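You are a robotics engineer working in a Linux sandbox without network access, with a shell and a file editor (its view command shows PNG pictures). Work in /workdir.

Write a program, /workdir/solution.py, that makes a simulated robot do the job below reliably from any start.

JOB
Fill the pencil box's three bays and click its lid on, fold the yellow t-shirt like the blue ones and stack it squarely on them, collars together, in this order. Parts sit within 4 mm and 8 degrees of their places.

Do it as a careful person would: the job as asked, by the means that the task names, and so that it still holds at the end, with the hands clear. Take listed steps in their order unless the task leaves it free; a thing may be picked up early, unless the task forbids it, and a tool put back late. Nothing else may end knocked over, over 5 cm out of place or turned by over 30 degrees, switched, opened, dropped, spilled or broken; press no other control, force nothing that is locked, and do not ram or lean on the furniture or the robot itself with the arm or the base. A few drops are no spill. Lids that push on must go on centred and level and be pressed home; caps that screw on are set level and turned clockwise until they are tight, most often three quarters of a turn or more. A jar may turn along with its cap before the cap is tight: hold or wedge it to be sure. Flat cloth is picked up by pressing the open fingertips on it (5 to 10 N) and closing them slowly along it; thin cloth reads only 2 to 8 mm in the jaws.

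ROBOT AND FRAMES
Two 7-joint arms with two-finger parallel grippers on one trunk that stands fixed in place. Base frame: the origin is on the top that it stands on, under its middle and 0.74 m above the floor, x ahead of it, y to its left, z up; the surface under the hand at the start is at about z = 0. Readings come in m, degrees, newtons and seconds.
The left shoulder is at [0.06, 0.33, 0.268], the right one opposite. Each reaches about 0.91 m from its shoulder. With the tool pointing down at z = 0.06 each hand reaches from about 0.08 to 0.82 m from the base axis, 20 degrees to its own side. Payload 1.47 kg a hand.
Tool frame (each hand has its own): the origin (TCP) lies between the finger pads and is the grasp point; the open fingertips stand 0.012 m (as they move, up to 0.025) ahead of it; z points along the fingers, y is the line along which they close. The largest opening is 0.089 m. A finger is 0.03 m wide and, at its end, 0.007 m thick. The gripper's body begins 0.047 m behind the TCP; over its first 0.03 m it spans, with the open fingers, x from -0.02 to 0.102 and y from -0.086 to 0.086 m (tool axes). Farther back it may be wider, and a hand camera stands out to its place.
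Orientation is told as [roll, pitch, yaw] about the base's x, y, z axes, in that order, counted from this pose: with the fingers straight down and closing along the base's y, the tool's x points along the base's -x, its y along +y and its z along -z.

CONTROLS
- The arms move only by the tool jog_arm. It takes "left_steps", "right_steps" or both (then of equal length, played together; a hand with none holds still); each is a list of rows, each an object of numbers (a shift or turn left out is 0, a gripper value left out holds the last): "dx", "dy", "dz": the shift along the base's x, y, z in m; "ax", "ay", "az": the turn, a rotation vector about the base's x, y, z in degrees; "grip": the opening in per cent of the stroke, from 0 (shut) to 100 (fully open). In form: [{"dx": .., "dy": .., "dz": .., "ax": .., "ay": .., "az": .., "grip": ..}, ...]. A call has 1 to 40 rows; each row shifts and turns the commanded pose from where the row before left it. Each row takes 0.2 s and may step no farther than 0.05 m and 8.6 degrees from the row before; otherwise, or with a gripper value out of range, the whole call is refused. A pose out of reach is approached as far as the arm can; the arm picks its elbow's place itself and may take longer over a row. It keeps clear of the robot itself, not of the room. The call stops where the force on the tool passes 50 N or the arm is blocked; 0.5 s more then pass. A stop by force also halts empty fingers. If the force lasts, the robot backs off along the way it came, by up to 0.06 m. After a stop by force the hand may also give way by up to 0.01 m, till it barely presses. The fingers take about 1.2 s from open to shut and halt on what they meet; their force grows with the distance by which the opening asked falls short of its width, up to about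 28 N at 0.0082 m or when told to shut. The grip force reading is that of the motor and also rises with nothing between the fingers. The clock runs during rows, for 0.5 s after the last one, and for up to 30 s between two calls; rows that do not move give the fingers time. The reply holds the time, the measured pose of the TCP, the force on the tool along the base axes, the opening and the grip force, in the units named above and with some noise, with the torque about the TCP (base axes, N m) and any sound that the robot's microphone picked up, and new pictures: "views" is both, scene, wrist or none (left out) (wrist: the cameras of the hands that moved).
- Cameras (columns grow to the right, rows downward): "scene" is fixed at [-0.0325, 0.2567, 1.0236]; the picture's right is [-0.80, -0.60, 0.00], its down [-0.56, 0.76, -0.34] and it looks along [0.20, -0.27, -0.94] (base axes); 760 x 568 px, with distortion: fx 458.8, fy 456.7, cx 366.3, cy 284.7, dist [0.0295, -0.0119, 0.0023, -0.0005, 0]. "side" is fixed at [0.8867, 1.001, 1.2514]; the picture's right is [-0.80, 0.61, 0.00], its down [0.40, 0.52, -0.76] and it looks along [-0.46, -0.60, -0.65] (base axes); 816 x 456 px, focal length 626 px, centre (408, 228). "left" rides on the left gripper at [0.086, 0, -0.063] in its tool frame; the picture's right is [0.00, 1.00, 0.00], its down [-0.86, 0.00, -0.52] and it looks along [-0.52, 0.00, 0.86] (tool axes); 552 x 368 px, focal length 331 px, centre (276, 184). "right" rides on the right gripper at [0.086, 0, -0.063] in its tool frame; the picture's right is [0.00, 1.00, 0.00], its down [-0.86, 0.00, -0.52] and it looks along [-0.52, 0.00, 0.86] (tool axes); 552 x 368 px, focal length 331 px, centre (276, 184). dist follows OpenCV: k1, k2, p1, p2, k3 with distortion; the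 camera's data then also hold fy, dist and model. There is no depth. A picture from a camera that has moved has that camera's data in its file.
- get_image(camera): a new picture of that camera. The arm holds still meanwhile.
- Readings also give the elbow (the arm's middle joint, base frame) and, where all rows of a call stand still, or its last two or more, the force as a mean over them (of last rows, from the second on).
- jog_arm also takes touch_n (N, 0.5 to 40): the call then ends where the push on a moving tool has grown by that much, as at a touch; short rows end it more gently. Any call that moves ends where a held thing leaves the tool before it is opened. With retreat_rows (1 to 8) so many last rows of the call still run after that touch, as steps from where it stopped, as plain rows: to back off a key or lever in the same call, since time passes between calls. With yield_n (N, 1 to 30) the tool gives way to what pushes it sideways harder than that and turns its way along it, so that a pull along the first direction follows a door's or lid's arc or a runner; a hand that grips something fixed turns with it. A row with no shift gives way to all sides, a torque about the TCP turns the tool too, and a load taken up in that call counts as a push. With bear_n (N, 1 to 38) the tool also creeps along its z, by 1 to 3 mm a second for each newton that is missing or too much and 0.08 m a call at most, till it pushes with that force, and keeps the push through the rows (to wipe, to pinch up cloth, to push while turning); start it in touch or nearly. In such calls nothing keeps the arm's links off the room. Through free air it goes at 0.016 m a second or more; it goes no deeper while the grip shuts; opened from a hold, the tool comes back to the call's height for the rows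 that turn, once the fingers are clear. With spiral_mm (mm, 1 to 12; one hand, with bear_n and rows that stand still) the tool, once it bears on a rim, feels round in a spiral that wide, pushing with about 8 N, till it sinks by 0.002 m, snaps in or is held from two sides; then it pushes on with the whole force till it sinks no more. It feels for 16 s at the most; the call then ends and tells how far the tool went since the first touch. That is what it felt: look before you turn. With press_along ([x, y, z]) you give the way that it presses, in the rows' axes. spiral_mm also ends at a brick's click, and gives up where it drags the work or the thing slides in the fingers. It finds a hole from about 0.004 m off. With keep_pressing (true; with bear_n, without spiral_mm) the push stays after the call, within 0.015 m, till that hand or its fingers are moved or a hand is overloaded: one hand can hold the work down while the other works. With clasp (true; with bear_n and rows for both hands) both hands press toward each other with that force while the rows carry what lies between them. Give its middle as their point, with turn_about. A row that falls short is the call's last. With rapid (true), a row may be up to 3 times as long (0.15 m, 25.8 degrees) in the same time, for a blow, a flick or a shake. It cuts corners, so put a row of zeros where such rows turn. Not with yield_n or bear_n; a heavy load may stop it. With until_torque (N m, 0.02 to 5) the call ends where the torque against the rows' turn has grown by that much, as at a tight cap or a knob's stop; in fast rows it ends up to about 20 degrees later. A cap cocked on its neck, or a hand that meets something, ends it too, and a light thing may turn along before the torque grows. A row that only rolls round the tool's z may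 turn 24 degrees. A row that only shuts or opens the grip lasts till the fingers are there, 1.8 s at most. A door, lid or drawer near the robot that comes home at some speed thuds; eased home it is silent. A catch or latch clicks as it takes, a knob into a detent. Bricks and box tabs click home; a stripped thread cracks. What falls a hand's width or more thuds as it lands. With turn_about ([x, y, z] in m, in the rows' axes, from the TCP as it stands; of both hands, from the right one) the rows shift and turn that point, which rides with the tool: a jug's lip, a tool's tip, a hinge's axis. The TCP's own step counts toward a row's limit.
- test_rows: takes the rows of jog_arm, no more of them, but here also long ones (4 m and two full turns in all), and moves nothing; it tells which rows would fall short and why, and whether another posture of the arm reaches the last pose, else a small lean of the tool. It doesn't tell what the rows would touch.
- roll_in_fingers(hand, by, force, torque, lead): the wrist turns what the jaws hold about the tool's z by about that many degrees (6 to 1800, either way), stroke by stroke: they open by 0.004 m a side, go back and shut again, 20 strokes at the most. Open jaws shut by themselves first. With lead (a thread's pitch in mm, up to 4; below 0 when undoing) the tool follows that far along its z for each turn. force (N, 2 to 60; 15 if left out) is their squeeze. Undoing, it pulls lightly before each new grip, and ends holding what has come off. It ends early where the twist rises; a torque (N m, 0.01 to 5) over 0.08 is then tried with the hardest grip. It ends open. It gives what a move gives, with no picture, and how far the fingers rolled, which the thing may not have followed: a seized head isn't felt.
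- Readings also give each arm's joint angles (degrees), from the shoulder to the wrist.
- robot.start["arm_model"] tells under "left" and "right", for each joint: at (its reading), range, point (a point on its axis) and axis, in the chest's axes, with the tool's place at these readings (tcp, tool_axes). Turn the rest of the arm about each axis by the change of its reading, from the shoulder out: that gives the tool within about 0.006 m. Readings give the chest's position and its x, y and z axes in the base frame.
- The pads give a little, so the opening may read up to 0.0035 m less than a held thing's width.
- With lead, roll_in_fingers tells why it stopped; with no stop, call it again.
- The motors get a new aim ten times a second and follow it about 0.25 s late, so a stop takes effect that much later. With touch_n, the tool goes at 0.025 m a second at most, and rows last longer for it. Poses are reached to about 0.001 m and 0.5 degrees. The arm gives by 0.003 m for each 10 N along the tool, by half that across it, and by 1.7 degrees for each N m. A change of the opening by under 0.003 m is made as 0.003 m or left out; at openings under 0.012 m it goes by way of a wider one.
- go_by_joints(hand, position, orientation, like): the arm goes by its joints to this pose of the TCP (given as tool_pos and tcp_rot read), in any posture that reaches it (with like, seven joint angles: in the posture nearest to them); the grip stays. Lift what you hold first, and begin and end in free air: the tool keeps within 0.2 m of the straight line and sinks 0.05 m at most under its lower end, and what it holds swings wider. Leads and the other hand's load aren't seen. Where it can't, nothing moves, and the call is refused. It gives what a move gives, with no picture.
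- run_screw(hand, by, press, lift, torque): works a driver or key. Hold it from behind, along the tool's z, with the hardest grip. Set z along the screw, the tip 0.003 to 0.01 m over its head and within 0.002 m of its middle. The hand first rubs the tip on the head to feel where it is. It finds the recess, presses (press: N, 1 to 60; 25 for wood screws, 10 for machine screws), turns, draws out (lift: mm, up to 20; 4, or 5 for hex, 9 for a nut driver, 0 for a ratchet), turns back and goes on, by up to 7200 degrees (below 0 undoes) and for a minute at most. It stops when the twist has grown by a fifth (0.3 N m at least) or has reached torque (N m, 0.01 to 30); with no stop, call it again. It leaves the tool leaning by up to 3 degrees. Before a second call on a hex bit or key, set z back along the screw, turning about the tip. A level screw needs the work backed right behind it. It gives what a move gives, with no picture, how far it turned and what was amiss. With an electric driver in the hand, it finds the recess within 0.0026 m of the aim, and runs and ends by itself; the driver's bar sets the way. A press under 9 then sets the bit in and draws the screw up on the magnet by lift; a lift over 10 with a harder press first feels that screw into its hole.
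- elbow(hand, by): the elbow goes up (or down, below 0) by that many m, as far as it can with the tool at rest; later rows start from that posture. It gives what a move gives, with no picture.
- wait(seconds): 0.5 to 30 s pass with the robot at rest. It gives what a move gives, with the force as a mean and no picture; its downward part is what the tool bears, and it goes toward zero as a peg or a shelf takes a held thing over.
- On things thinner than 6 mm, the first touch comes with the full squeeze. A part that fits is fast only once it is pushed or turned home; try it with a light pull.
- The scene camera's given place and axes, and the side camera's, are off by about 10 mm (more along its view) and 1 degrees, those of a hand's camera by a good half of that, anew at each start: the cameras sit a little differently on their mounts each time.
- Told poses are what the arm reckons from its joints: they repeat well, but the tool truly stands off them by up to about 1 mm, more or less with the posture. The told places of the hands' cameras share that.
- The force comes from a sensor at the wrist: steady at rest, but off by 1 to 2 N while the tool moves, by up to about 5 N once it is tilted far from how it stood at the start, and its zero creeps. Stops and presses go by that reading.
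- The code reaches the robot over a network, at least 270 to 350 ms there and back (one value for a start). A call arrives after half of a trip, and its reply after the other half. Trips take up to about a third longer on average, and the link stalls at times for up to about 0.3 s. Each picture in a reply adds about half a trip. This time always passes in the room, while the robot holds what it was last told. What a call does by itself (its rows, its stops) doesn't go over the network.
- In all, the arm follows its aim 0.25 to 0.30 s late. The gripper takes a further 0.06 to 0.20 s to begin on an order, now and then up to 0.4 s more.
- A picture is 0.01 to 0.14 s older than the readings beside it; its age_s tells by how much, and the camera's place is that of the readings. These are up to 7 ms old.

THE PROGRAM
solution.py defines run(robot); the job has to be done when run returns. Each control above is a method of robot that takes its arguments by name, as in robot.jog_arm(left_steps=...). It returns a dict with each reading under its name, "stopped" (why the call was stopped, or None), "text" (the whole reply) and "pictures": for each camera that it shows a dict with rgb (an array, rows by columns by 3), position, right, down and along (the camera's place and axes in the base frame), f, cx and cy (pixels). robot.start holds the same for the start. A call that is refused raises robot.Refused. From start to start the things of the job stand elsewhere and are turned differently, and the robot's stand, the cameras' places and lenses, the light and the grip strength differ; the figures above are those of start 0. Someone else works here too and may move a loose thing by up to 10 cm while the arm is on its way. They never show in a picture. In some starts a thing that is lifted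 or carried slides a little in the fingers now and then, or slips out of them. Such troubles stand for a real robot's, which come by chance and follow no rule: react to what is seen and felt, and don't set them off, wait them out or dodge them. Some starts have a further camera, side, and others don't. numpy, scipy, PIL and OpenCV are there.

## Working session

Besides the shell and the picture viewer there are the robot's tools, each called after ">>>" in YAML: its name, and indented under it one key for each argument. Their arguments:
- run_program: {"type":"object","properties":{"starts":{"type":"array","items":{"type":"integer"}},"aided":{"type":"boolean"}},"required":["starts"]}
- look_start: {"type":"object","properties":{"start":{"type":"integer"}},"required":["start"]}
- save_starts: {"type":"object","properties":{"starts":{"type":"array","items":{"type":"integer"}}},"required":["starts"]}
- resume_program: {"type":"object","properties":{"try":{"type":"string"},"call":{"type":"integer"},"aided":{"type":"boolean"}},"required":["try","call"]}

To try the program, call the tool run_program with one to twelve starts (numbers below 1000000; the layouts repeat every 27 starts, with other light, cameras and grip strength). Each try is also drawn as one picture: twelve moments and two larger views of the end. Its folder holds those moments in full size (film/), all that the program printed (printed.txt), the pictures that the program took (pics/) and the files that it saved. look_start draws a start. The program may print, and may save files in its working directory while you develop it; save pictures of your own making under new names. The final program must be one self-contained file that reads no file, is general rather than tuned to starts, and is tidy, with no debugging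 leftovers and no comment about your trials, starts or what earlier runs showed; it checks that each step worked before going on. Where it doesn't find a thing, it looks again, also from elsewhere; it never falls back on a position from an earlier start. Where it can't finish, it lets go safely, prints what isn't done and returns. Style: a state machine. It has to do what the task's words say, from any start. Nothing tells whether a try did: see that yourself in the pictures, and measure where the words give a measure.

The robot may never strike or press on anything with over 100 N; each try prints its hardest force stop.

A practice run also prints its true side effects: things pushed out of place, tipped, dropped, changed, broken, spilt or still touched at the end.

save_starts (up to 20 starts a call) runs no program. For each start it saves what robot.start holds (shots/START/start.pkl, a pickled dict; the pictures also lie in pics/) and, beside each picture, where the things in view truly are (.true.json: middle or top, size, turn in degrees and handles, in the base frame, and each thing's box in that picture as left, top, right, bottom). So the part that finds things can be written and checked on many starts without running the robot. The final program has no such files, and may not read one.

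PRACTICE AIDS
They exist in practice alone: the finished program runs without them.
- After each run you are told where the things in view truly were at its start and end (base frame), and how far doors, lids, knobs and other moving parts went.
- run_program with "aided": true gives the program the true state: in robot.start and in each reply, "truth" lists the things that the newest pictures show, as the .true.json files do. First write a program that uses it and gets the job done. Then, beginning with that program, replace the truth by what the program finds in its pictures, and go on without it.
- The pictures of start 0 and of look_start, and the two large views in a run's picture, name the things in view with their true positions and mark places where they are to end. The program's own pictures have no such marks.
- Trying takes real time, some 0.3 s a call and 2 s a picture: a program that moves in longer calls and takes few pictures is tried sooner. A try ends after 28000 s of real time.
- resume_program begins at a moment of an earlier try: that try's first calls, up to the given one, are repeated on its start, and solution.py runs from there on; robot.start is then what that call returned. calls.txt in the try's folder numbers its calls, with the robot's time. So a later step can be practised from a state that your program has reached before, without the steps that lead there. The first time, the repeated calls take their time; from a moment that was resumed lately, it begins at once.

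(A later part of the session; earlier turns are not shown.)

```bash
cd /workdir && cat src/70_job.py exp/dev.py exp/v22.py
```

```text
# ---------------------------------------------------------------- the state machine

class Job:
    """Each state is a method that does or checks one step and gives the name of the next state."""
    GOALS = ["fill the pencil box", "click its lid on", "fold the yellow t-shirt", "stack it squarely on the blue ones"]
    # For each state: the goal that it serves, how often it may be entered, and the state that follows a setback in it.
    STATES = {"survey": (0, 3, "survey"),
              "overview": (0, 2, "overview"),
              "calibrate": (0, 3, "calibrate"),
              "fill": (0, 24, "fill"),
              "check_bays": (0, 9, "check_bays"),
              "cover": (1, 7, "check_bays"),
              "press": (1, 4, "press"),
              "find_pile": (2, 2, "find_pile"),
              "fetch": (2, 6, "fetch"),
              "spread": (2, 5, "spread"),
              "smooth": (2, 8, "smooth"),
              "fold_sides": (2, 10, "fold_sides"),
              "fold_half": (2, 4, "fold_sides"),
              "line_up": (3, 9, "line_up"),
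              "stack": (3, 4, "square_up"),
              "square_up": (3, 7, "square_up")}

    def __init__(self, robot):
        self.rig = Rig(robot)
        self.visits = Counter()
        self.desk = self.laundry = self.heap = self.rough_board = None

    def run(self):
        state, trouble = "survey", "the step has no effect"
        while state != "done":
            goal, limit, fallback = self.STATES[state]
            self.visits[state] += 1
            if self.visits[state] > limit:
                print("Not done: %s (%s: %s)." % ("; ".join(self.GOALS[goal:]), state, trouble))
                break
            try:
                state = getattr(self, state)()
            except (Setback, ValueError, IndexError, TypeError) as setback:
                state, trouble = fallback, setback
                self.make_safe()

    def make_safe(self):
        """Put down what is held, and take the hands off the work."""
        for step in ([self.desk.set_down] if self.desk else []) + [self.rig.lift_off]:
            with suppress(Setback):
                step()

    # the room

    def survey(self):
        rig = self.rig
        for hand in HANDS:
            if self.visits["survey"] > 1:
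                rig.shift(hand, (rig.arms[hand].shoulder + (0.25, 0, 0.05) - rig.pose(hand)[0]) / 2)
            rig.grip(hand, WIDE_OPEN)
            rig.mountings[hand] = fit_fingers([rig.picture(hand)])[0]
        scene = rig.picture("scene")
        board, self.heap = find_board(scene), find_heap(scene, None)
        if not board or self.heap is None:
            raise Setback("the scene camera does not show the work")
        bench = find_bench([scene], Place(board.out((-0.2, -0.27)), board.angle))
        rig.walls, rig.heaps["shirt"] = walls_round(bench), heap_capsule(self.heap)
        self.desk, self.rough_board = Desk(rig, bench, board), board
        return "overview"

    def overview(self):
        """Find the school things. The hand's camera tells the board's place better, and so that of the whole bench."""
        desk = self.desk
        desk.search(["pencil box"] + [item.name for item in ITEMS + [LID]])
        if same_place(desk.board, self.rough_board, 0.05, 8):
            desk.bench = Place(desk.bench.xy + desk.board.xy - self.rough_board.xy, desk.bench.angle)
        self.rig.walls = walls_round(desk.bench)
        self.laundry = Laundry(self.rig, desk.bench, self.heap)
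        return "calibrate"

    def calibrate(self):
        for hand in HANDS:
            if hand not in self.desk.hands:
                self.desk.calibrate(hand)
        if len(self.desk.hands) == 2 or self.desk.hands and self.visits["calibrate"] > 1:
            return "fill"
        self.desk.search(["pencil box"])
        raise Setback("the pictures of the pencil box do not agree")

    # the pencil box

    def fill(self):
        item = next((item for item in ITEMS if item.name not in self.desk.seated), None)
        if not item:
            return "check_bays"
        if hand := self.desk.put_on_box(item):
            if abs(self.desk.feel_top(hand, item.height + 0.016) - FLOOR_HEIGHT - item.height) > 0.003:
                raise Setback("the %s does not lie down in its bay" % item.name)
            self.desk.seated.add(item.name)
        return "fill"

    def check_bays(self):
        self.desk.seated -= self.desk.misplaced()
        return "cover" if len(self.desk.seated) == len(ITEMS) else "fill"

    def cover(self):
        return "press" if self.desk.put_on_box(LID) else "check_bays"

    def press(self):
        """The lid is home if it has clicked and is down, or if it is down from end to end."""
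        self.rig.heard, down = "", []
        for along in (0.0, 0.04, -0.04):
            down.append(abs(self.desk.press_lid(along) - CLOSED_HEIGHT) < 0.0025)
            if down[-1] and "snap" in self.rig.heard:
                return "find_pile"
        return "find_pile" if all(down) else "cover"

    # the shirt

    def find_pile(self):
        self.laundry.find_pile()
        return "fetch"

    def fetch(self):
        return "fetch" if self.laundry.fetch() else "spread"

    def spread(self):
        self.laundry.spread()
        return "smooth"

    def smooth(self):
        laundry = self.laundry
        shape = laundry.see_spread()
        laundry.frame = shape.body(laundry.frame)
        if not shape.is_spread(laundry.frame):
            return "spread"
        if shape.is_flat(shape.aligned(laundry.frame)):
            return "fold_sides"
        laundry.lift_by_hem(shape, high=self.visits["smooth"] > 1)
        return "smooth"

    def fold_sides(self):
        return "fold_sides" if self.laundry.fold_side() else "fold_half"

    def fold_half(self):
        self.laundry.fold_half()
        return "line_up"

    def line_up(self):
        laundry = self.laundry
        laundry.look_at_pile(laundry.pile.xy)
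        laundry.see_packet(0.0)
        return "line_up" if laundry.line_up() else "stack"

    def stack(self):
        self.laundry.stack()
        return "square_up"

    def square_up(self):
        laundry = self.laundry
        if laundry.misfit() > SQUARE_ENOUGH:
            if not laundry.reaches_pile():
                return "line_up"
            laundry.tug()
            return "square_up"
        neat = np.abs(laundry.size - PILE_SIZE).max() < 0.025
        print("Done." if neat else "Not done: the yellow t-shirt lies on the blue ones, but is not folded to their size.")
        return "done"


def run(robot):
    Job(robot).run()

# ======== development wrapper
import time, pickle, os, sys, builtins, traceback
np.set_printoptions(precision=3,suppress=True,legacy='1.25',linewidth=250)
_T0=time.time(); MOCK='START' in os.environ
_LOG=sys.stdout if MOCK else open('log.txt','w',buffering=1)
def log(*a): builtins.print(*a,file=_LOG)
START=int(os.environ['START']) if MOCK else int(os.getcwd().split('start')[-1].split('_')[0])
Place.__repr__=lambda s:'(%.3f, %.3f, %.1f)'%(*s.xy,np.degrees(wrap(s.angle)))
Item.__repr__=lambda s:s.name
_call=Rig.call; _n=[0]; FILM=[False]
def _logged(self,control,**a):
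    t=time.time(); _n[0]+=1
    try: r=_call(self,control,**a)
    except Setback as e:
        log('  #%d'%_n[0],e); raise
    if MOCK: return r
    hs=[h for h in HANDS if a.get('hand')==h or h+'_steps' in a]
    log('  #%d %s real %.1f (%.0f) t=%s'%(_n[0],control,time.time()-t,time.time()-_T0,r.get('time_s')),(r.get('stopped') or '')[:90],*[(h[0],r[h+'_tool_pos'],r[h+'_wrist_force'],r[h+'_gripper_width']) for h in hs if h+'_tool_pos' in r])
    if r.get('heard'): log('HEARD',_n[0],r['heard'])
    with open('calls.pkl','ab') as f: pickle.dump((control,a,{k:v for k,v in r.items() if k!='pictures'}),f)
    return r
Rig.call=_logged
def tap(cls,name,tag,after=None):
    f=getattr(cls,name) if cls else globals()[name]
    def g(*a,**k):
        r=f(*a,**k); log(tag,*(after(r,*a,**k) if after else [r])); return r
    if cls: setattr(cls,name,g)
    else: globals()[name]=g
class _P(pickle.Pickler):
    def persistent_id(s,o):
        if o is s.robot: return 'robot'
        if isinstance(o,type) and o.__module__==Job.__module__: return o.__name__
class _U(pickle.Unpickler):
    def persistent_load(s,i): return s.robot if i=='robot' else globals()[i]
def _state(name):
    f=getattr(Job,name)
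    def g(self):
        log('STATE',name,self.visits[name],'call',_n[0],'real %.0f'%(time.time()-_T0),'t',self.rig.now.get('time_s'))
        if not MOCK:
            with open('state_%03d_%s.pkl'%(_n[0],name),'wb') as o: p=_P(o); p.robot=self.rig.robot; now=self.rig.now; self.rig.now=None; p.dump(self); self.rig.now=now
        try: return f(self)
        except Setback as e: log('SETBACK',name,e); raise
        except Exception: log('ERROR',traceback.format_exc()); raise
    setattr(Job,name,g)
for _name in Job.STATES: _state(_name)
def rel(a,b): return '(%.3f, %.3f, %.1f)'%(*b.into(a.xy),np.degrees(wrap(a.angle-b.angle)))
tap(None,'plan_strokes','PLANS',lambda plans,rig,strokes:[[(p.hand[0],round(float(p.cost),1),int(np.degrees(wrap(angle_of(p.poses[1][1][:,1])+np.pi/2-k.ridge,np.pi))),[int(np.degrees(np.arccos(min(1,-a[2,2])))) for _,a in p.poses[2:-1]]) for p,k in zip(plans,strokes)]])
tap(Laundry,'__init__','BENCH',lambda r,L,*a:[L.bench.into((0,0)),round(np.degrees(L.bench.angle),1)])
tap(Desk,'feel_top','TOP',lambda r,*a:['%.4f'%r]); tap(Desk,'press_lid','LIDTOP',lambda r,*a:['%.4f'%r]); tap(Desk,'misplaced','MISPLACED')
tap(Shape,'is_spread','SPREAD',lambda r,s,f:[r,s.flanks(f,0.03,0.13),'area %.3f'%s.area,s.whole])
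tap(Shape,'is_flat','FLAT',lambda r,s,f:[r,s.collar(f).tolist() and s.collar(f).ravel()])
tap(None,'side_fold','SIDE',lambda r,f,p,t:[p]); tap(None,'half_fold','HALF',lambda r,f,p,l:[p,'%.3f'%l])
tap(Shape,'packet','PACKET',lambda r,s,f:[r[0],r[1],'%.3f'%(s.area/r[1].prod()),s.whole])
tap(None,'pile_place','PILE',lambda r,p:[r,rectangle(p,0.3)[1]])
tap(Laundry,'misfit','ONPILE',lambda r,L:['%.3f'%r,rel(L.frame,L.pile),L.size])
tap(None,'tugging','TUG',lambda r,f,*a:[f.into(r.point),f.into(r.waypoints[0][0])])
tap(None,'spreading','CUFF',lambda r,c,s,bed:[rel(c,bed)])
def resume(robot,path):
    with open(path,'rb') as f: u=_U(f); u.robot=robot; job=u.load()
    job.rig.now=dict(robot.start); name=os.path.basename(path)[10:-4]; job.visits[name]-=1; job.visits['survey']=0
    job.survey=lambda:name
    return job
ORDER=[1,33,23,4,11,5,0,21,22,12,13,26]
_k=ORDER.index(START) if START in ORDER else 0
CLIMB=[[(0.13,0.1),(0.04,0.07)],[(0.13,0.085),(0.06,0.066)],[(0.13,0.1),(0.0,0.1)]][_k%3]
TOW_LEAN=0.75 if _k in(3,4,5) else 0.5
SQUARE_ENOUGH=0.012
Job.STATES['square_up']=(3,3,'square_up')
_tug=Laundry.tug; _t=[0]
def tug(self):
    _t[0]+=1
    if _t[0]<3: _tug(self)
Laundry.tug=tug
log('VARIANT',CLIMB,TOW_LEAN)
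```

```bash
cd /workdir && cat src/05_things.py src/10_view.py src/22_look.py src/25_stroke.py src/30_room.py
```

```text
# ---------------------------------------------------------------- the things of the job

class Item:
    """A rigid thing: its size, the stretch along it that has its colour, the middles of its plain ends, and how it is held."""

    def __init__(self, name, colour, size, band, ends, grip_height, rounding=0.001):
        self.name, self.colour, self.band, self.ends, self.grip_height = name, colour, band, ends, grip_height
        (self.length, self.width, self.height), self.rounding = size, rounding
        self.span, self.turn, self.most_lean = self.width, 0.0, np.radians(27)

    def awkward_grips(self):
        """The same item as it may be held in a tight corner: low, with a steep lean, and also by its ends."""
        for span, turn in ((self.width, 0.0), (self.length, np.pi / 2)):
            if span < 0.08:
                twin = copy(self)
                twin.span, twin.turn, twin.most_lean, twin.grip_height = span, turn, np.radians(51), 0.003
                yield twin

    def footprint(self, place):
        return place.out(SQUARE * [self.length / 2, self.width / 2])

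    def distance(self, place, points):
        return np.linalg.norm(np.maximum(np.abs(place.into(points)) - [self.length / 2, self.width / 2], 0), axis=-1)

    def coloured_outline(self, place, ground, eye):
        """Points round both ends of the coloured stretch, as far as they face the eye."""
        normals = heading(np.radians(np.arange(2.5, 360, 5))).T
        core = np.array([self.width, self.height]) / 2 - self.rounding
        section = np.sign(normals) * core + normals * self.rounding + (0, ground + self.height / 2)
        along, across = place.into(eye)
        facing = (((across, eye[2]) - section) * normals).sum(1) > 0
        points = np.array([(x, *point) for x in self.band
                           for point in section[facing | (abs(x) >= self.length / 2 and along / x > 1)]])
        return at_height(place.out(points[:, :2]), points[:, 2])


ITEMS = [Item("eraser", "green", (0.042, 0.019, 0.016), (-0.012, 0.012), [-0.0165, 0.0165], 0.009),
         Item("glue stick", "glue", (0.075, 0.019, 0.019), (-0.0375, 0.0155), [0.027], 0.0062, 0.0095),
         Item("highlighter", "pink", (0.122, 0.019, 0.016), (-0.061, 0.0255), [0.044], 0.0098)]
LID = Item("lid", "teal", (0.141, 0.058, 0.026), (-0.0705, 0.0705), [], 0.011)
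BOARD_SIZE, BOARD_HEIGHT = 0.17, 0.006

# The pencil box in its own frame: its heights, and each bay as (least x, least y, greatest x, greatest y).
RIM_HEIGHT, FLOOR_HEIGHT, CLOSED_HEIGHT = 0.014, 0.003, 0.029
BOX_HALF = np.array([0.0675, 0.0262])
BAYS = {"highlighter": (-0.0628, 0.0016, 0.0628, 0.0224), "eraser": (0.0184, -0.0224, 0.0628, -0.0016),
        "glue stick": (-0.0628, -0.0224, 0.0143, -0.0016)}


# ---------------------------------------------------------------- pictures

# The hand camera in the tool frame: its place, and its right, down and along axes as columns.
CAMERA_PLACE = np.array([0.087, 0.0, -0.0634])
CAMERA_AXES = np.array([[0.0, -0.855, -0.5187], [1.0, 0.0, 0.0], [0.0, -0.5187, 0.855]])

# Colours after white balance: least hue, greatest hue, least saturation.
COLOURS = {"pink": (300, 350, 0.25), "wood": (17, 35.5, 0.18), "shirt": (35.5, 52, 0.36), "glue": (42, 64, 0.42),
           "green": (110, 166, 0.2), "teal": (166, 206, 0.24), "blue": (210, 234, 0.42)}


def picture_margin(pixels, leeway=0):
    """How far pixels of a hand camera lie inside the picture and, with some leeway, away from the open fingers."""
    across, row = np.abs(pixels[..., 0] - 276), pixels[..., 1]
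    fingers = np.maximum(np.maximum(105 - across, 235 - row), across - 175 - (row - 235))
    return np.minimum(np.minimum(276 - across, 184 - np.abs(row - 184)), fingers + leeway)


class View:
    """A picture and the camera that took it. mounting corrects the camera's told turn and place."""

    def __init__(self, picture, mounting=np.zeros(6)):
        self.picture, self.rgb = picture, picture["rgb"]
        told = np.array([picture["right"], picture["down"], picture["along"]], float).T
        self.axes = told @ turn3(mounting[:3])
        self.position = np.array(picture["position"]) + told @ mounting[3:]
        self.focal = np.array([picture["f"], picture.get("fy", picture["f"])])
        self.centre = np.array([picture["cx"], picture["cy"]]) - 0.5
        self.lens = np.array(picture.get("dist", np.zeros(5)), float)

    @cached_property
    def balanced(self):
        """The picture scaled so that the table is white."""
        colours = self.rgb[::4, ::4].reshape(-1, 3) + 1.0
        colours = colours[(colours.min(1) > 0.72 * colours.max(1)) & (colours.max(1) < 250)]
        colours = np.vstack([colours, [128, 128, 128]])
        white = np.median(colours[colours.sum(1) >= np.median(colours.sum(1))], 0)
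        return (cv2.GaussianBlur(self.rgb.astype(np.float32), (0, 0), 0.7) / white).astype(np.float32)

    @cached_property
    def gray(self):
        return self.balanced.mean(2)

    def mask(self, colour):
        hue, saturation, value = cv2.split(cv2.cvtColor(self.balanced, cv2.COLOR_RGB2HSV))
        low, high, least = COLOURS[colour]
        return ((hue > low) & (hue < high) & (saturation > least) & (saturation * value > 0.075)).astype(np.float32)

    def project(self, points):
        local = (np.asarray(points, float) - self.position) @ self.axes
        x, y = np.moveaxis(local[..., :2] / np.maximum(local[..., 2:], 1e-3), -1, 0)
        k1, k2, p1, p2, k3 = self.lens
        r2 = np.minimum(x * x + y * y, 1.5)
        gain = 1 + r2 * (k1 + r2 * (k2 + r2 * k3)) + np.clip(2 * (p1 * y + p2 * x), -0.1, 0.1)
        return np.stack([x * gain + p2 * r2, y * gain + p1 * r2], -1) * self.focal + self.centre

    def rays(self, pixels):
        flat = ((np.asarray(pixels, float) - self.centre) / self.focal).reshape(-1, 1, 2)
        flat = cv2.undistortPoints(flat, np.eye(3), self.lens).reshape(np.shape(pixels))
        return at_height(flat, 1.0) @ self.axes.T

    def on_plane(self, pixels, z=0.0):
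        rays = self.rays(pixels)
        return (self.position + rays * (z - self.position[2]) / np.minimum(rays[..., 2:], -1e-3))[..., :2]

    def sample(self, image, points):
        """The image's values at a 2-D array of points in the room; zero outside the picture."""
        pixels = np.clip(self.project(points), -9, 9999).astype(np.float32)
        return cv2.remap(image, pixels[..., 0], pixels[..., 1], cv2.INTER_LINEAR)

    def blobs(self, colour, z, near=None, within=0.0, step=0.002, gap=0.006):
        """Patches of a colour, as table points, biggest first; pieces closer than gap count as one."""
        points = grid_points(Place((0, 0), 0), 1.0, step) if near is None else grid_points(Place(near, 0), within, step)
        mask = self.sample(self.mask(colour), at_height(points, z)) > 0.5
        mask = cv2.morphologyEx(mask.astype(np.uint8), cv2.MORPH_OPEN, disc(0.0012 / step))
        count, labels = cv2.connectedComponents(cv2.dilate(mask, disc(gap / 2 / step)))
        labels *= mask
        sizes = np.bincount(labels.ravel(), minlength=count)[1:]
        return [points[labels == k + 1] for k in np.argsort(-sizes)[:6]]


def disc(radius):
    return cv2.getStructuringElement(cv2.MORPH_ELLIPSE, (2 * max(int(round(radius)), 1) + 1,) * 2)


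def grid_points(place, half, step):
    """A grid of table points round a place: x runs along the columns and y along the rows."""
    x, y = (np.arange(-round(h / step), round(h / step) + 1) * step for h in np.broadcast_to(half, 2))
    return place.out(np.stack(np.meshgrid(x, y), -1))


def extents(points, angle, trim=0.5):
    """The middle and the size of the points' bounds along an angle; trim per cent at each side don't count."""
    low, high = np.percentile(Place((0, 0), angle).into(points), [trim, 100 - trim], axis=0)
    return Place(turn2(angle) @ (low + high) / 2, angle), (high - low) / (1 - trim / 50)


def rectangle(points, trim=0.5):
    """The smallest rectangle round the points: its place, headed along its longer side, and its size."""
    few = points[::1 + len(points) // 4000]
    angles = np.radians(np.arange(0, 90, 3.0))
    for spread in (3, 0):
        best = min(angles, key=lambda a: extents(few, a, trim)[1].prod())
        angles = best + np.radians(np.linspace(-spread, spread, 25))
    size = extents(points, best, trim)[1]
    return extents(points, best + np.pi / 2 * (size[1] > size[0]), trim)


# ---------------------------------------------------------------- looking

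SLANTS = [(0.0, 0.0), (0.35, 0.1), (-0.15, -0.35)]  # from straight above, and two ways round glare and shadow


def ring(middle, radius, z=0.0):
    return at_height(middle + heading(np.radians(np.arange(0, 360, 45))).T * radius, z)


def hidden_share(eyes, points, posts):
    """For each eye, the share of the points that the mast or an arm's column hides."""
    steps = np.linspace(0.02, 0.9, 24)[:, None, None, None]
    probes = points[None] + (eyes[:, None] - points[None]) * steps
    return np.any([(segment_distance(probes, a, b) < radius).any(0) for a, b, radius in posts], 0).mean(1)


def plan_look(rig, hand, points, distance, slant=(0.0, 0.0), side=None):
    """A pose from which the hand's camera sees the points, near the wished distance, slant and camera side."""
    middle = (points.min(0) + points.max(0)) / 2
    offsets = np.array([[0.0, 0.0]] + [heading(a) * size for size in (0.18, 0.4) for a in np.radians(np.arange(0, 360, 45))])
    ways = at_height(offsets + slant, 1.0)
    ways /= np.linalg.norm(ways, axis=1, keepdims=True)
    way_cost = 4 * (offsets ** 2).sum(1) + 10 * hidden_share(middle + ways * distance, points, rig.posts())
    way, scale, roll = (g.ravel() for g in np.meshgrid(np.arange(len(ways)), [1.0, 1.12, 0.9], np.radians(np.arange(0, 360, 30))))
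    roll = roll + (side or 0.0)
    eyes = middle + ways[way] * distance * scale[:, None]
    axes = tool_axes(roll, -ways[way, :2]) @ turn3([0, np.radians(27), 0])
    local = np.einsum("nab,nka->nkb", axes @ CAMERA_AXES, points[None] - eyes[:, None])
    margin = picture_margin(local[..., :2] / local[..., 2:] * 331 + [276, 184])
    cost = way_cost[way] + 2 * np.abs(scale - 1) + np.maximum(12 - margin, 0).max(1) / 12
    if side is not None:
        cost += np.abs(wrap(roll - side))
    best = None
    for batch in np.split(np.argsort(cost), [40, 140, 320]):
        plan = rig.plan(hand, (eyes[batch] - axes[batch] @ CAMERA_PLACE, axes[batch], cost[batch], roll[batch]))
        best = plan if plan and not (best and best.cost < plan.cost) else best
        if best and best.cost < cost[batch[-1]] + 1.0:
            break
    return best


def look(rig, points, distance, hands=HANDS, **wishes):
    """Take a picture of the points with the hand that sees them best."""
    points = np.asarray(points, float)
    plans = [plan for plan in (plan_look(rig, hand, points, distance, **wishes) for hand in hands) if plan]
    if not plans:
        raise Refusal("no hand can look there")
    plan = min(plans, key=lambda p: p.cost)
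    position, axes = plan.poses[0]
    middle = (points.min(0) + points.max(0)) / 2
    sight = position + axes @ CAMERA_PLACE, middle, np.linalg.norm(points - middle, axis=1).max() + 0.03
    rig.stand_clear(other_hand(plan.hand), plan.postures, sight)
    rig.travel(plan)
    rig.jog({plan.hand: [grip_row(WIDE_OPEN)]})
    return rig.picture(plan.hand)


# ---------------------------------------------------------------- ways for a hand that works on cloth

TIP = 0.024  # how far nearly shut fingertips stand ahead of the TCP
SCOOP = 0.02  # how far a hand moves in while it scoops up an edge
UPRIGHT = np.zeros(2)
DOWN = [0, 0, -1]


def tip_pose(point, side, lean):
    """The pose that puts the lowest corner of the fingertips on a point."""
    axes = tool_axes(side, lean)
    corner = -0.013 * np.clip(axes[..., 2, 0] / 0.2, -1, 1)[..., None] * axes[..., 0]
    return point - axes[..., 2] * TIP - corner, axes


def tip_height(pose):
    position, axes = pose
    return position[2] + axes[2, 2] * (TIP + 0.001) - 0.014 * abs(axes[2, 0])


def shifted(offset):
    return lambda pose, tag: ((pose[0] + offset)[None], pose[1][None], np.zeros(1), tag[None])


def withdrawn(pose, tag):
    """A stage that draws the fingers out of the cloth, backward and up."""
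    return shifted(UP * 0.045 - pose[1][:, 2] * 0.03)(pose, tag)


def carried(point, turn, wish, shoulder):
    """A stage that takes the fingertips to a point, turned and leaned since the pinch as wished or as reach demands.

    With no wish, both fingertips stay level. A tag is (camera side and tilt at the pinch, present lean)."""
    outward = angle_of(point - shoulder)
    spread = [heading(outward + a) * np.radians(size) for size, angles in
              ((0, [0]), (18, np.arange(6) * 1.047), (33, np.arange(8) * 0.785), (47, [0, 0.6, -0.6, 1.3, -1.3]),
               (62, [0, 0.5, -0.5]), (78, [0, 0.35, -0.35])) for a in angles]

    def stage(pose, tag):
        side, tilt, lean = tag[0] + turn, tag[1], tag[2:]
        ridge, across = heading(side), heading(side + np.pi / 2)
        if wish is None:
            change = np.radians([0, 12, -12, 24, -24, 36, -36])
            leans, cost = np.outer(np.clip(tilt + change, -0.85, 0.85), ridge), np.abs(change)
        else:
            best = wish + ridge * tilt
            leans = np.array(spread + [lean, (best + lean) / 2] + [best + across * f for f in (0, -0.3, 0.3, -0.6, 0.6)])
            cost = ((leans - best) ** 2).sum(1) + 0.2 * ((leans - lean) ** 2).sum(1) + 2 * ((leans - best) @ ridge) ** 2
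        near = np.linalg.norm(leans - lean, axis=1) < 1.0
        tags = np.hstack([np.tile(tag[:2], (near.sum(), 1)), leans[near]])
        return (*tip_pose(point, np.full(len(tags), side), leans[near]), cost[near], tags)
    return stage


class Stroke:
    """Take hold of cloth at a point, with the fingers' flats along the angle ridge, and carry it through waypoints.

    A waypoint is (point, height, turn since the pinch, wished lean since the pinch). slack is how far the fingers may
    be turned from the ridge, and lean is wished at the pinch. The poses of a plan are: over the cloth, on it,
    just lifted, one for each waypoint, and withdrawn."""

    def __init__(self, point, ridge, waypoints, slack=0.25, lean=UPRIGHT, height=0.0, hover=0.07):
        self.point, self.ridge, self.waypoints = point, ridge, waypoints
        self.slack, self.lean, self.height, self.hover = slack, lean, height, hover

    def plan(self, rig, hand, count, others=None, **effort):
        """The hand rests at its last waypoint till count of them are over."""
        turns = np.linspace(-1, 1, 3 + 2 * int(self.slack / 0.45)) if self.slack else [0.0]
        turn, flip, tilt = (g.ravel() for g in np.meshgrid(turns, [0, np.pi], np.radians(np.arange(-48, 49, 12))))
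        sides = self.ridge + turn * self.slack + flip
        leans = (heading(sides) * tilt).T
        cost = (0.3 + self.slack) * turn ** 2 + 3.0 * ((leans - self.lean) ** 2).sum(1)
        first = (*tip_pose(at_height(self.point, self.height + self.hover), sides, leans), cost,
                 np.column_stack([sides, tilt, leans]))
        stages = [shifted(-UP * self.hover), shifted(UP * 0.012)]
        stages += [carried(at_height(point, height), turn, wish, rig.arms[hand].shoulder)
                   for point, height, turn, wish in self.waypoints]
        stages += [shifted(0 * UP)] * (count - len(self.waypoints))
        return rig.plan(hand, first, stages + [withdrawn], others, **effort)


def plan_strokes(rig, strokes):
    """Plans for one stroke, or for two that are made together; the cheapest way to share them out is taken."""
    count = max(len(stroke.waypoints) for stroke in strokes)
    for effort in ({"width": 6}, {"width": 24, "wild": 10}):
        alone = {(k, hand): stroke.plan(rig, hand, count, **effort) for k, stroke in enumerate(strokes) for hand in HANDS}
        options = []
        for (k, hand), lead in alone.items():
            if lead and len(strokes) == 1:
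                options.append([lead])
            elif lead and alone[1 - k, other_hand(hand)]:
                options.append([lead, strokes[1 - k].plan(rig, other_hand(hand), count, lead.postures, **effort)][::1 - 2 * k])
        options = [plans for plans in options if all(plans)]
        if options:
            return min(options, key=lambda plans: sum(plan.cost for plan in plans))
    raise Refusal("the hands cannot reach the shirt as it lies")


class Action:
    """The making of one stroke, or of two together."""

    def __init__(self, rig, strokes):
        self.rig, self.plans = rig, plan_strokes(rig, strokes)
        self.hands, self.last = [plan.hand for plan in self.plans], len(self.plans[0].poses) - 1

    def jog(self, rows, **options):
        return self.rig.jog({hand: rows for hand in self.hands}, **options)

    def follow(self, indices, step):
        return self.rig.jog(self.rig.rows({plan.hand: [plan.poses[k] for k in indices] for plan in self.plans}, step), most=16)

    def approach(self):
        self.rig.take_up(self.plans)
        return self

    def descend(self, opening, heights):
        """Bring the opened fingers down through these heights over the work."""
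        self.jog([grip_row(opening)])
        ways = {plan.hand: [(plan.poses[1][0] + UP * z, plan.poses[1][1]) for z in heights] for plan in self.plans}
        unhindered(self.rig.jog(self.rig.rows(ways)))

    def shut(self, rows, **options):
        self.jog(rows, **options)
        if min(self.rig.width(hand) for hand in self.hands) < 0.001:
            self.break_off(0.04)
            raise Setback("the fingers took no cloth")

    def pinch(self, opening, force=7):
        self.descend(opening, (0.016, 0.006, 0.002))
        self.shut([{}, {}, grip_row(0.0)], bear_n=force, press_along=DOWN)

    def scoop(self, inward):
        """Take a thick edge: one finger stays where it bears on the cloth, and the other one sweeps the edge up to it."""
        self.descend(0.05, (0.03, 0.015, 0.008))
        dx, dy = inward * SCOOP / 3
        self.shut([{}, {}] + [dict(grip_row(opening), dx=dx, dy=dy) for opening in (0.035, 0.02, 0.0)], bear_n=7, press_along=DOWN)

    def carry(self, opening, step=0.048, halts=(), trailing=1):
        """Take the held cloth through the waypoints, resting at some, and open the fingers before the trailing ones.

        If a hand loses its cloth on the way up, or is hindered, the cloth is laid back."""
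        summit = np.argmax([tip_height(pose) for pose in self.plans[0].poses[:-1]])
        first = 2
        for last in [3 + halt for halt in halts] + [self.last - 1 - trailing]:
            leg = range(first, last + 1)
            stopped = self.follow(leg, step)["stopped"]
            if stopped:
                at = min(leg, key=lambda k: np.linalg.norm(self.plans[0].poses[k][0] - self.rig.pose(self.hands[0])[0]))
                if at < summit or "left the tool" not in stopped or len(self.hands) == 1:
                    if max(self.rig.width(hand) for hand in self.hands) > 0.001:
                        self.follow(range(max(at - 1, 2), 1, -1), 0.035)
                    self.break_off(opening)
                    raise Setback(stopped)
                self.follow(range(at, last + 1), step)
            first = last + 1
        self.jog([grip_row(opening)])
        self.withdraw(first)

    def break_off(self, opening):
        self.jog([grip_row(opening)])
        self.jog([{"dz": 0.025}] * 2)

    def withdraw(self, first):
        for begin in (first, self.last, self.last):
            if not self.follow(range(begin, self.last + 1), 0.03)["stopped"]:
                return

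    def slide(self, force):
        """Bear down on the work and take it along through the waypoints."""
        rows = self.rig.rows({plan.hand: plan.poses[3:-1] for plan in self.plans}, 0.03,
                             {plan.hand: plan.poses[1] for plan in self.plans})
        self.rig.jog({hand: [{}] + rows[hand] for hand in rows}, most=24, bear_n=force, press_along=DOWN)
        self.withdraw(self.last)


# ---------------------------------------------------------------- the room

# The top of the bench, anticlockwise, in a frame at its front left corner. Walls run along its back and both ends.
BENCH = np.array([(0, 0), (1.2, 0), (1.2, 0.8), (-0.165, 0.8), (-0.165, 0.15), (0, 0.15)])


def walls_round(bench):
    along, back = heading(bench.angle), heading(bench.angle + np.pi / 2)
    return [(normal, normal @ bench.out(point)) for normal, point in ((along, BENCH[3]), (-back, BENCH[3]), (-along, (1.33, 0)))]


def heap_capsule(middle):
    return at_height(middle, 0.0), at_height(middle, 0.03), 0.085


def find_heap(view, otherwise):
    """The middle of the yellow shirt in a picture of the whole bench."""
    patches = view.blobs("shirt", 0.03, step=0.004)
    return patches[0].mean(0) if patches and len(patches[0]) > 250 else otherwise


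def outline_points(corners, spacing):
    """Points along a closed anticlockwise outline, and the outward normal at each."""
    points, normals = [], []
    for a, b in zip(corners, np.roll(corners, -1, 0)):
        count = max(int(np.linalg.norm(b - a) / spacing), 1)
        points.append(a + np.outer((np.arange(count) + 0.5) / count, b - a))
        normals.append(np.tile(turn2(-np.pi / 2) @ unit(b - a), (count, 1)))
    return np.concatenate(points), np.concatenate(normals)


def find_board(view, near=None):
    """The board of the school things, headed toward the robot: the wooden square that the lid lies by."""
    if near is None:
        lids = [points for points in view.blobs("teal", 0.02, step=0.004) if 150 < len(points) < 1200]
        if not lids:
            return None
        near = lids[0].mean(0)
    points = grid_points(Place(near, 0), 0.3, 0.002)
    wood = view.sample(view.mask("wood"), at_height(points, BOARD_HEIGHT)) > 0.5
    wood = cv2.morphologyEx(wood.astype(np.uint8), cv2.MORPH_OPEN, disc(1))
    count, labels = cv2.connectedComponents(cv2.dilate(wood, disc(8)))
    if count < 2:
        return None
    points = points[labels * wood == 1 + np.argmax(np.bincount((labels * wood).ravel())[1:])]
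    place, size = rectangle(points, 0.2)
    if not (0.15 < size[0] < 0.2 and size[1] > 0.08):
        return None
    short = max(BOARD_SIZE - size[1], 0) / 2 * np.sign(place.into(near)[1])
    middle = place.out((0, short))
    return Place(middle, angle_of(-middle) + wrap(place.angle - angle_of(-middle), np.pi / 2))


def find_bench(views, guess):
    """The place near the guess at which the bench's outline lies on steps from bright to dark."""
    step, search = 0.004, 30
    points, normals = outline_points(BENCH, 0.012)
    middle = (BENCH.min(0) + BENCH.max(0)) / 2
    half = np.round(np.ptp(BENCH, axis=0) / 2 / step + search + 4) * step
    inside, outside = (np.round((points + normals * s - middle + half) / step).astype(int) for s in (-0.005, 0.005))
    best = (-np.inf, guess)
    for angle in guess.angle + np.radians(np.arange(-10, 10.1, 0.5)):
        frame = Place(guess.out(middle), angle)
        grid = at_height(grid_points(frame, half, step), 0.0)
        score = np.zeros((2 * search + 1,) * 2)
        for view in views:
            gray = view.sample(view.gray, grid)
            gray = np.log(np.where(cv2.erode(gray, disc(1)) > 0, gray, np.nan))
            windows = np.lib.stride_tricks.sliding_window_view(gray, score.shape)
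            bright, dark = (windows[at[:, 1] - search, at[:, 0] - search] for at in (inside, outside))
            score += np.nansum(np.clip(bright - dark, -0.1, 0.2), 0)
        row, column = np.unravel_index(np.argmax(score), score.shape)
        if score.max() > best[0]:
            best = score.max(), Place(frame.out((np.array([column, row]) - search) * step - middle), angle)
    return best[1]
```

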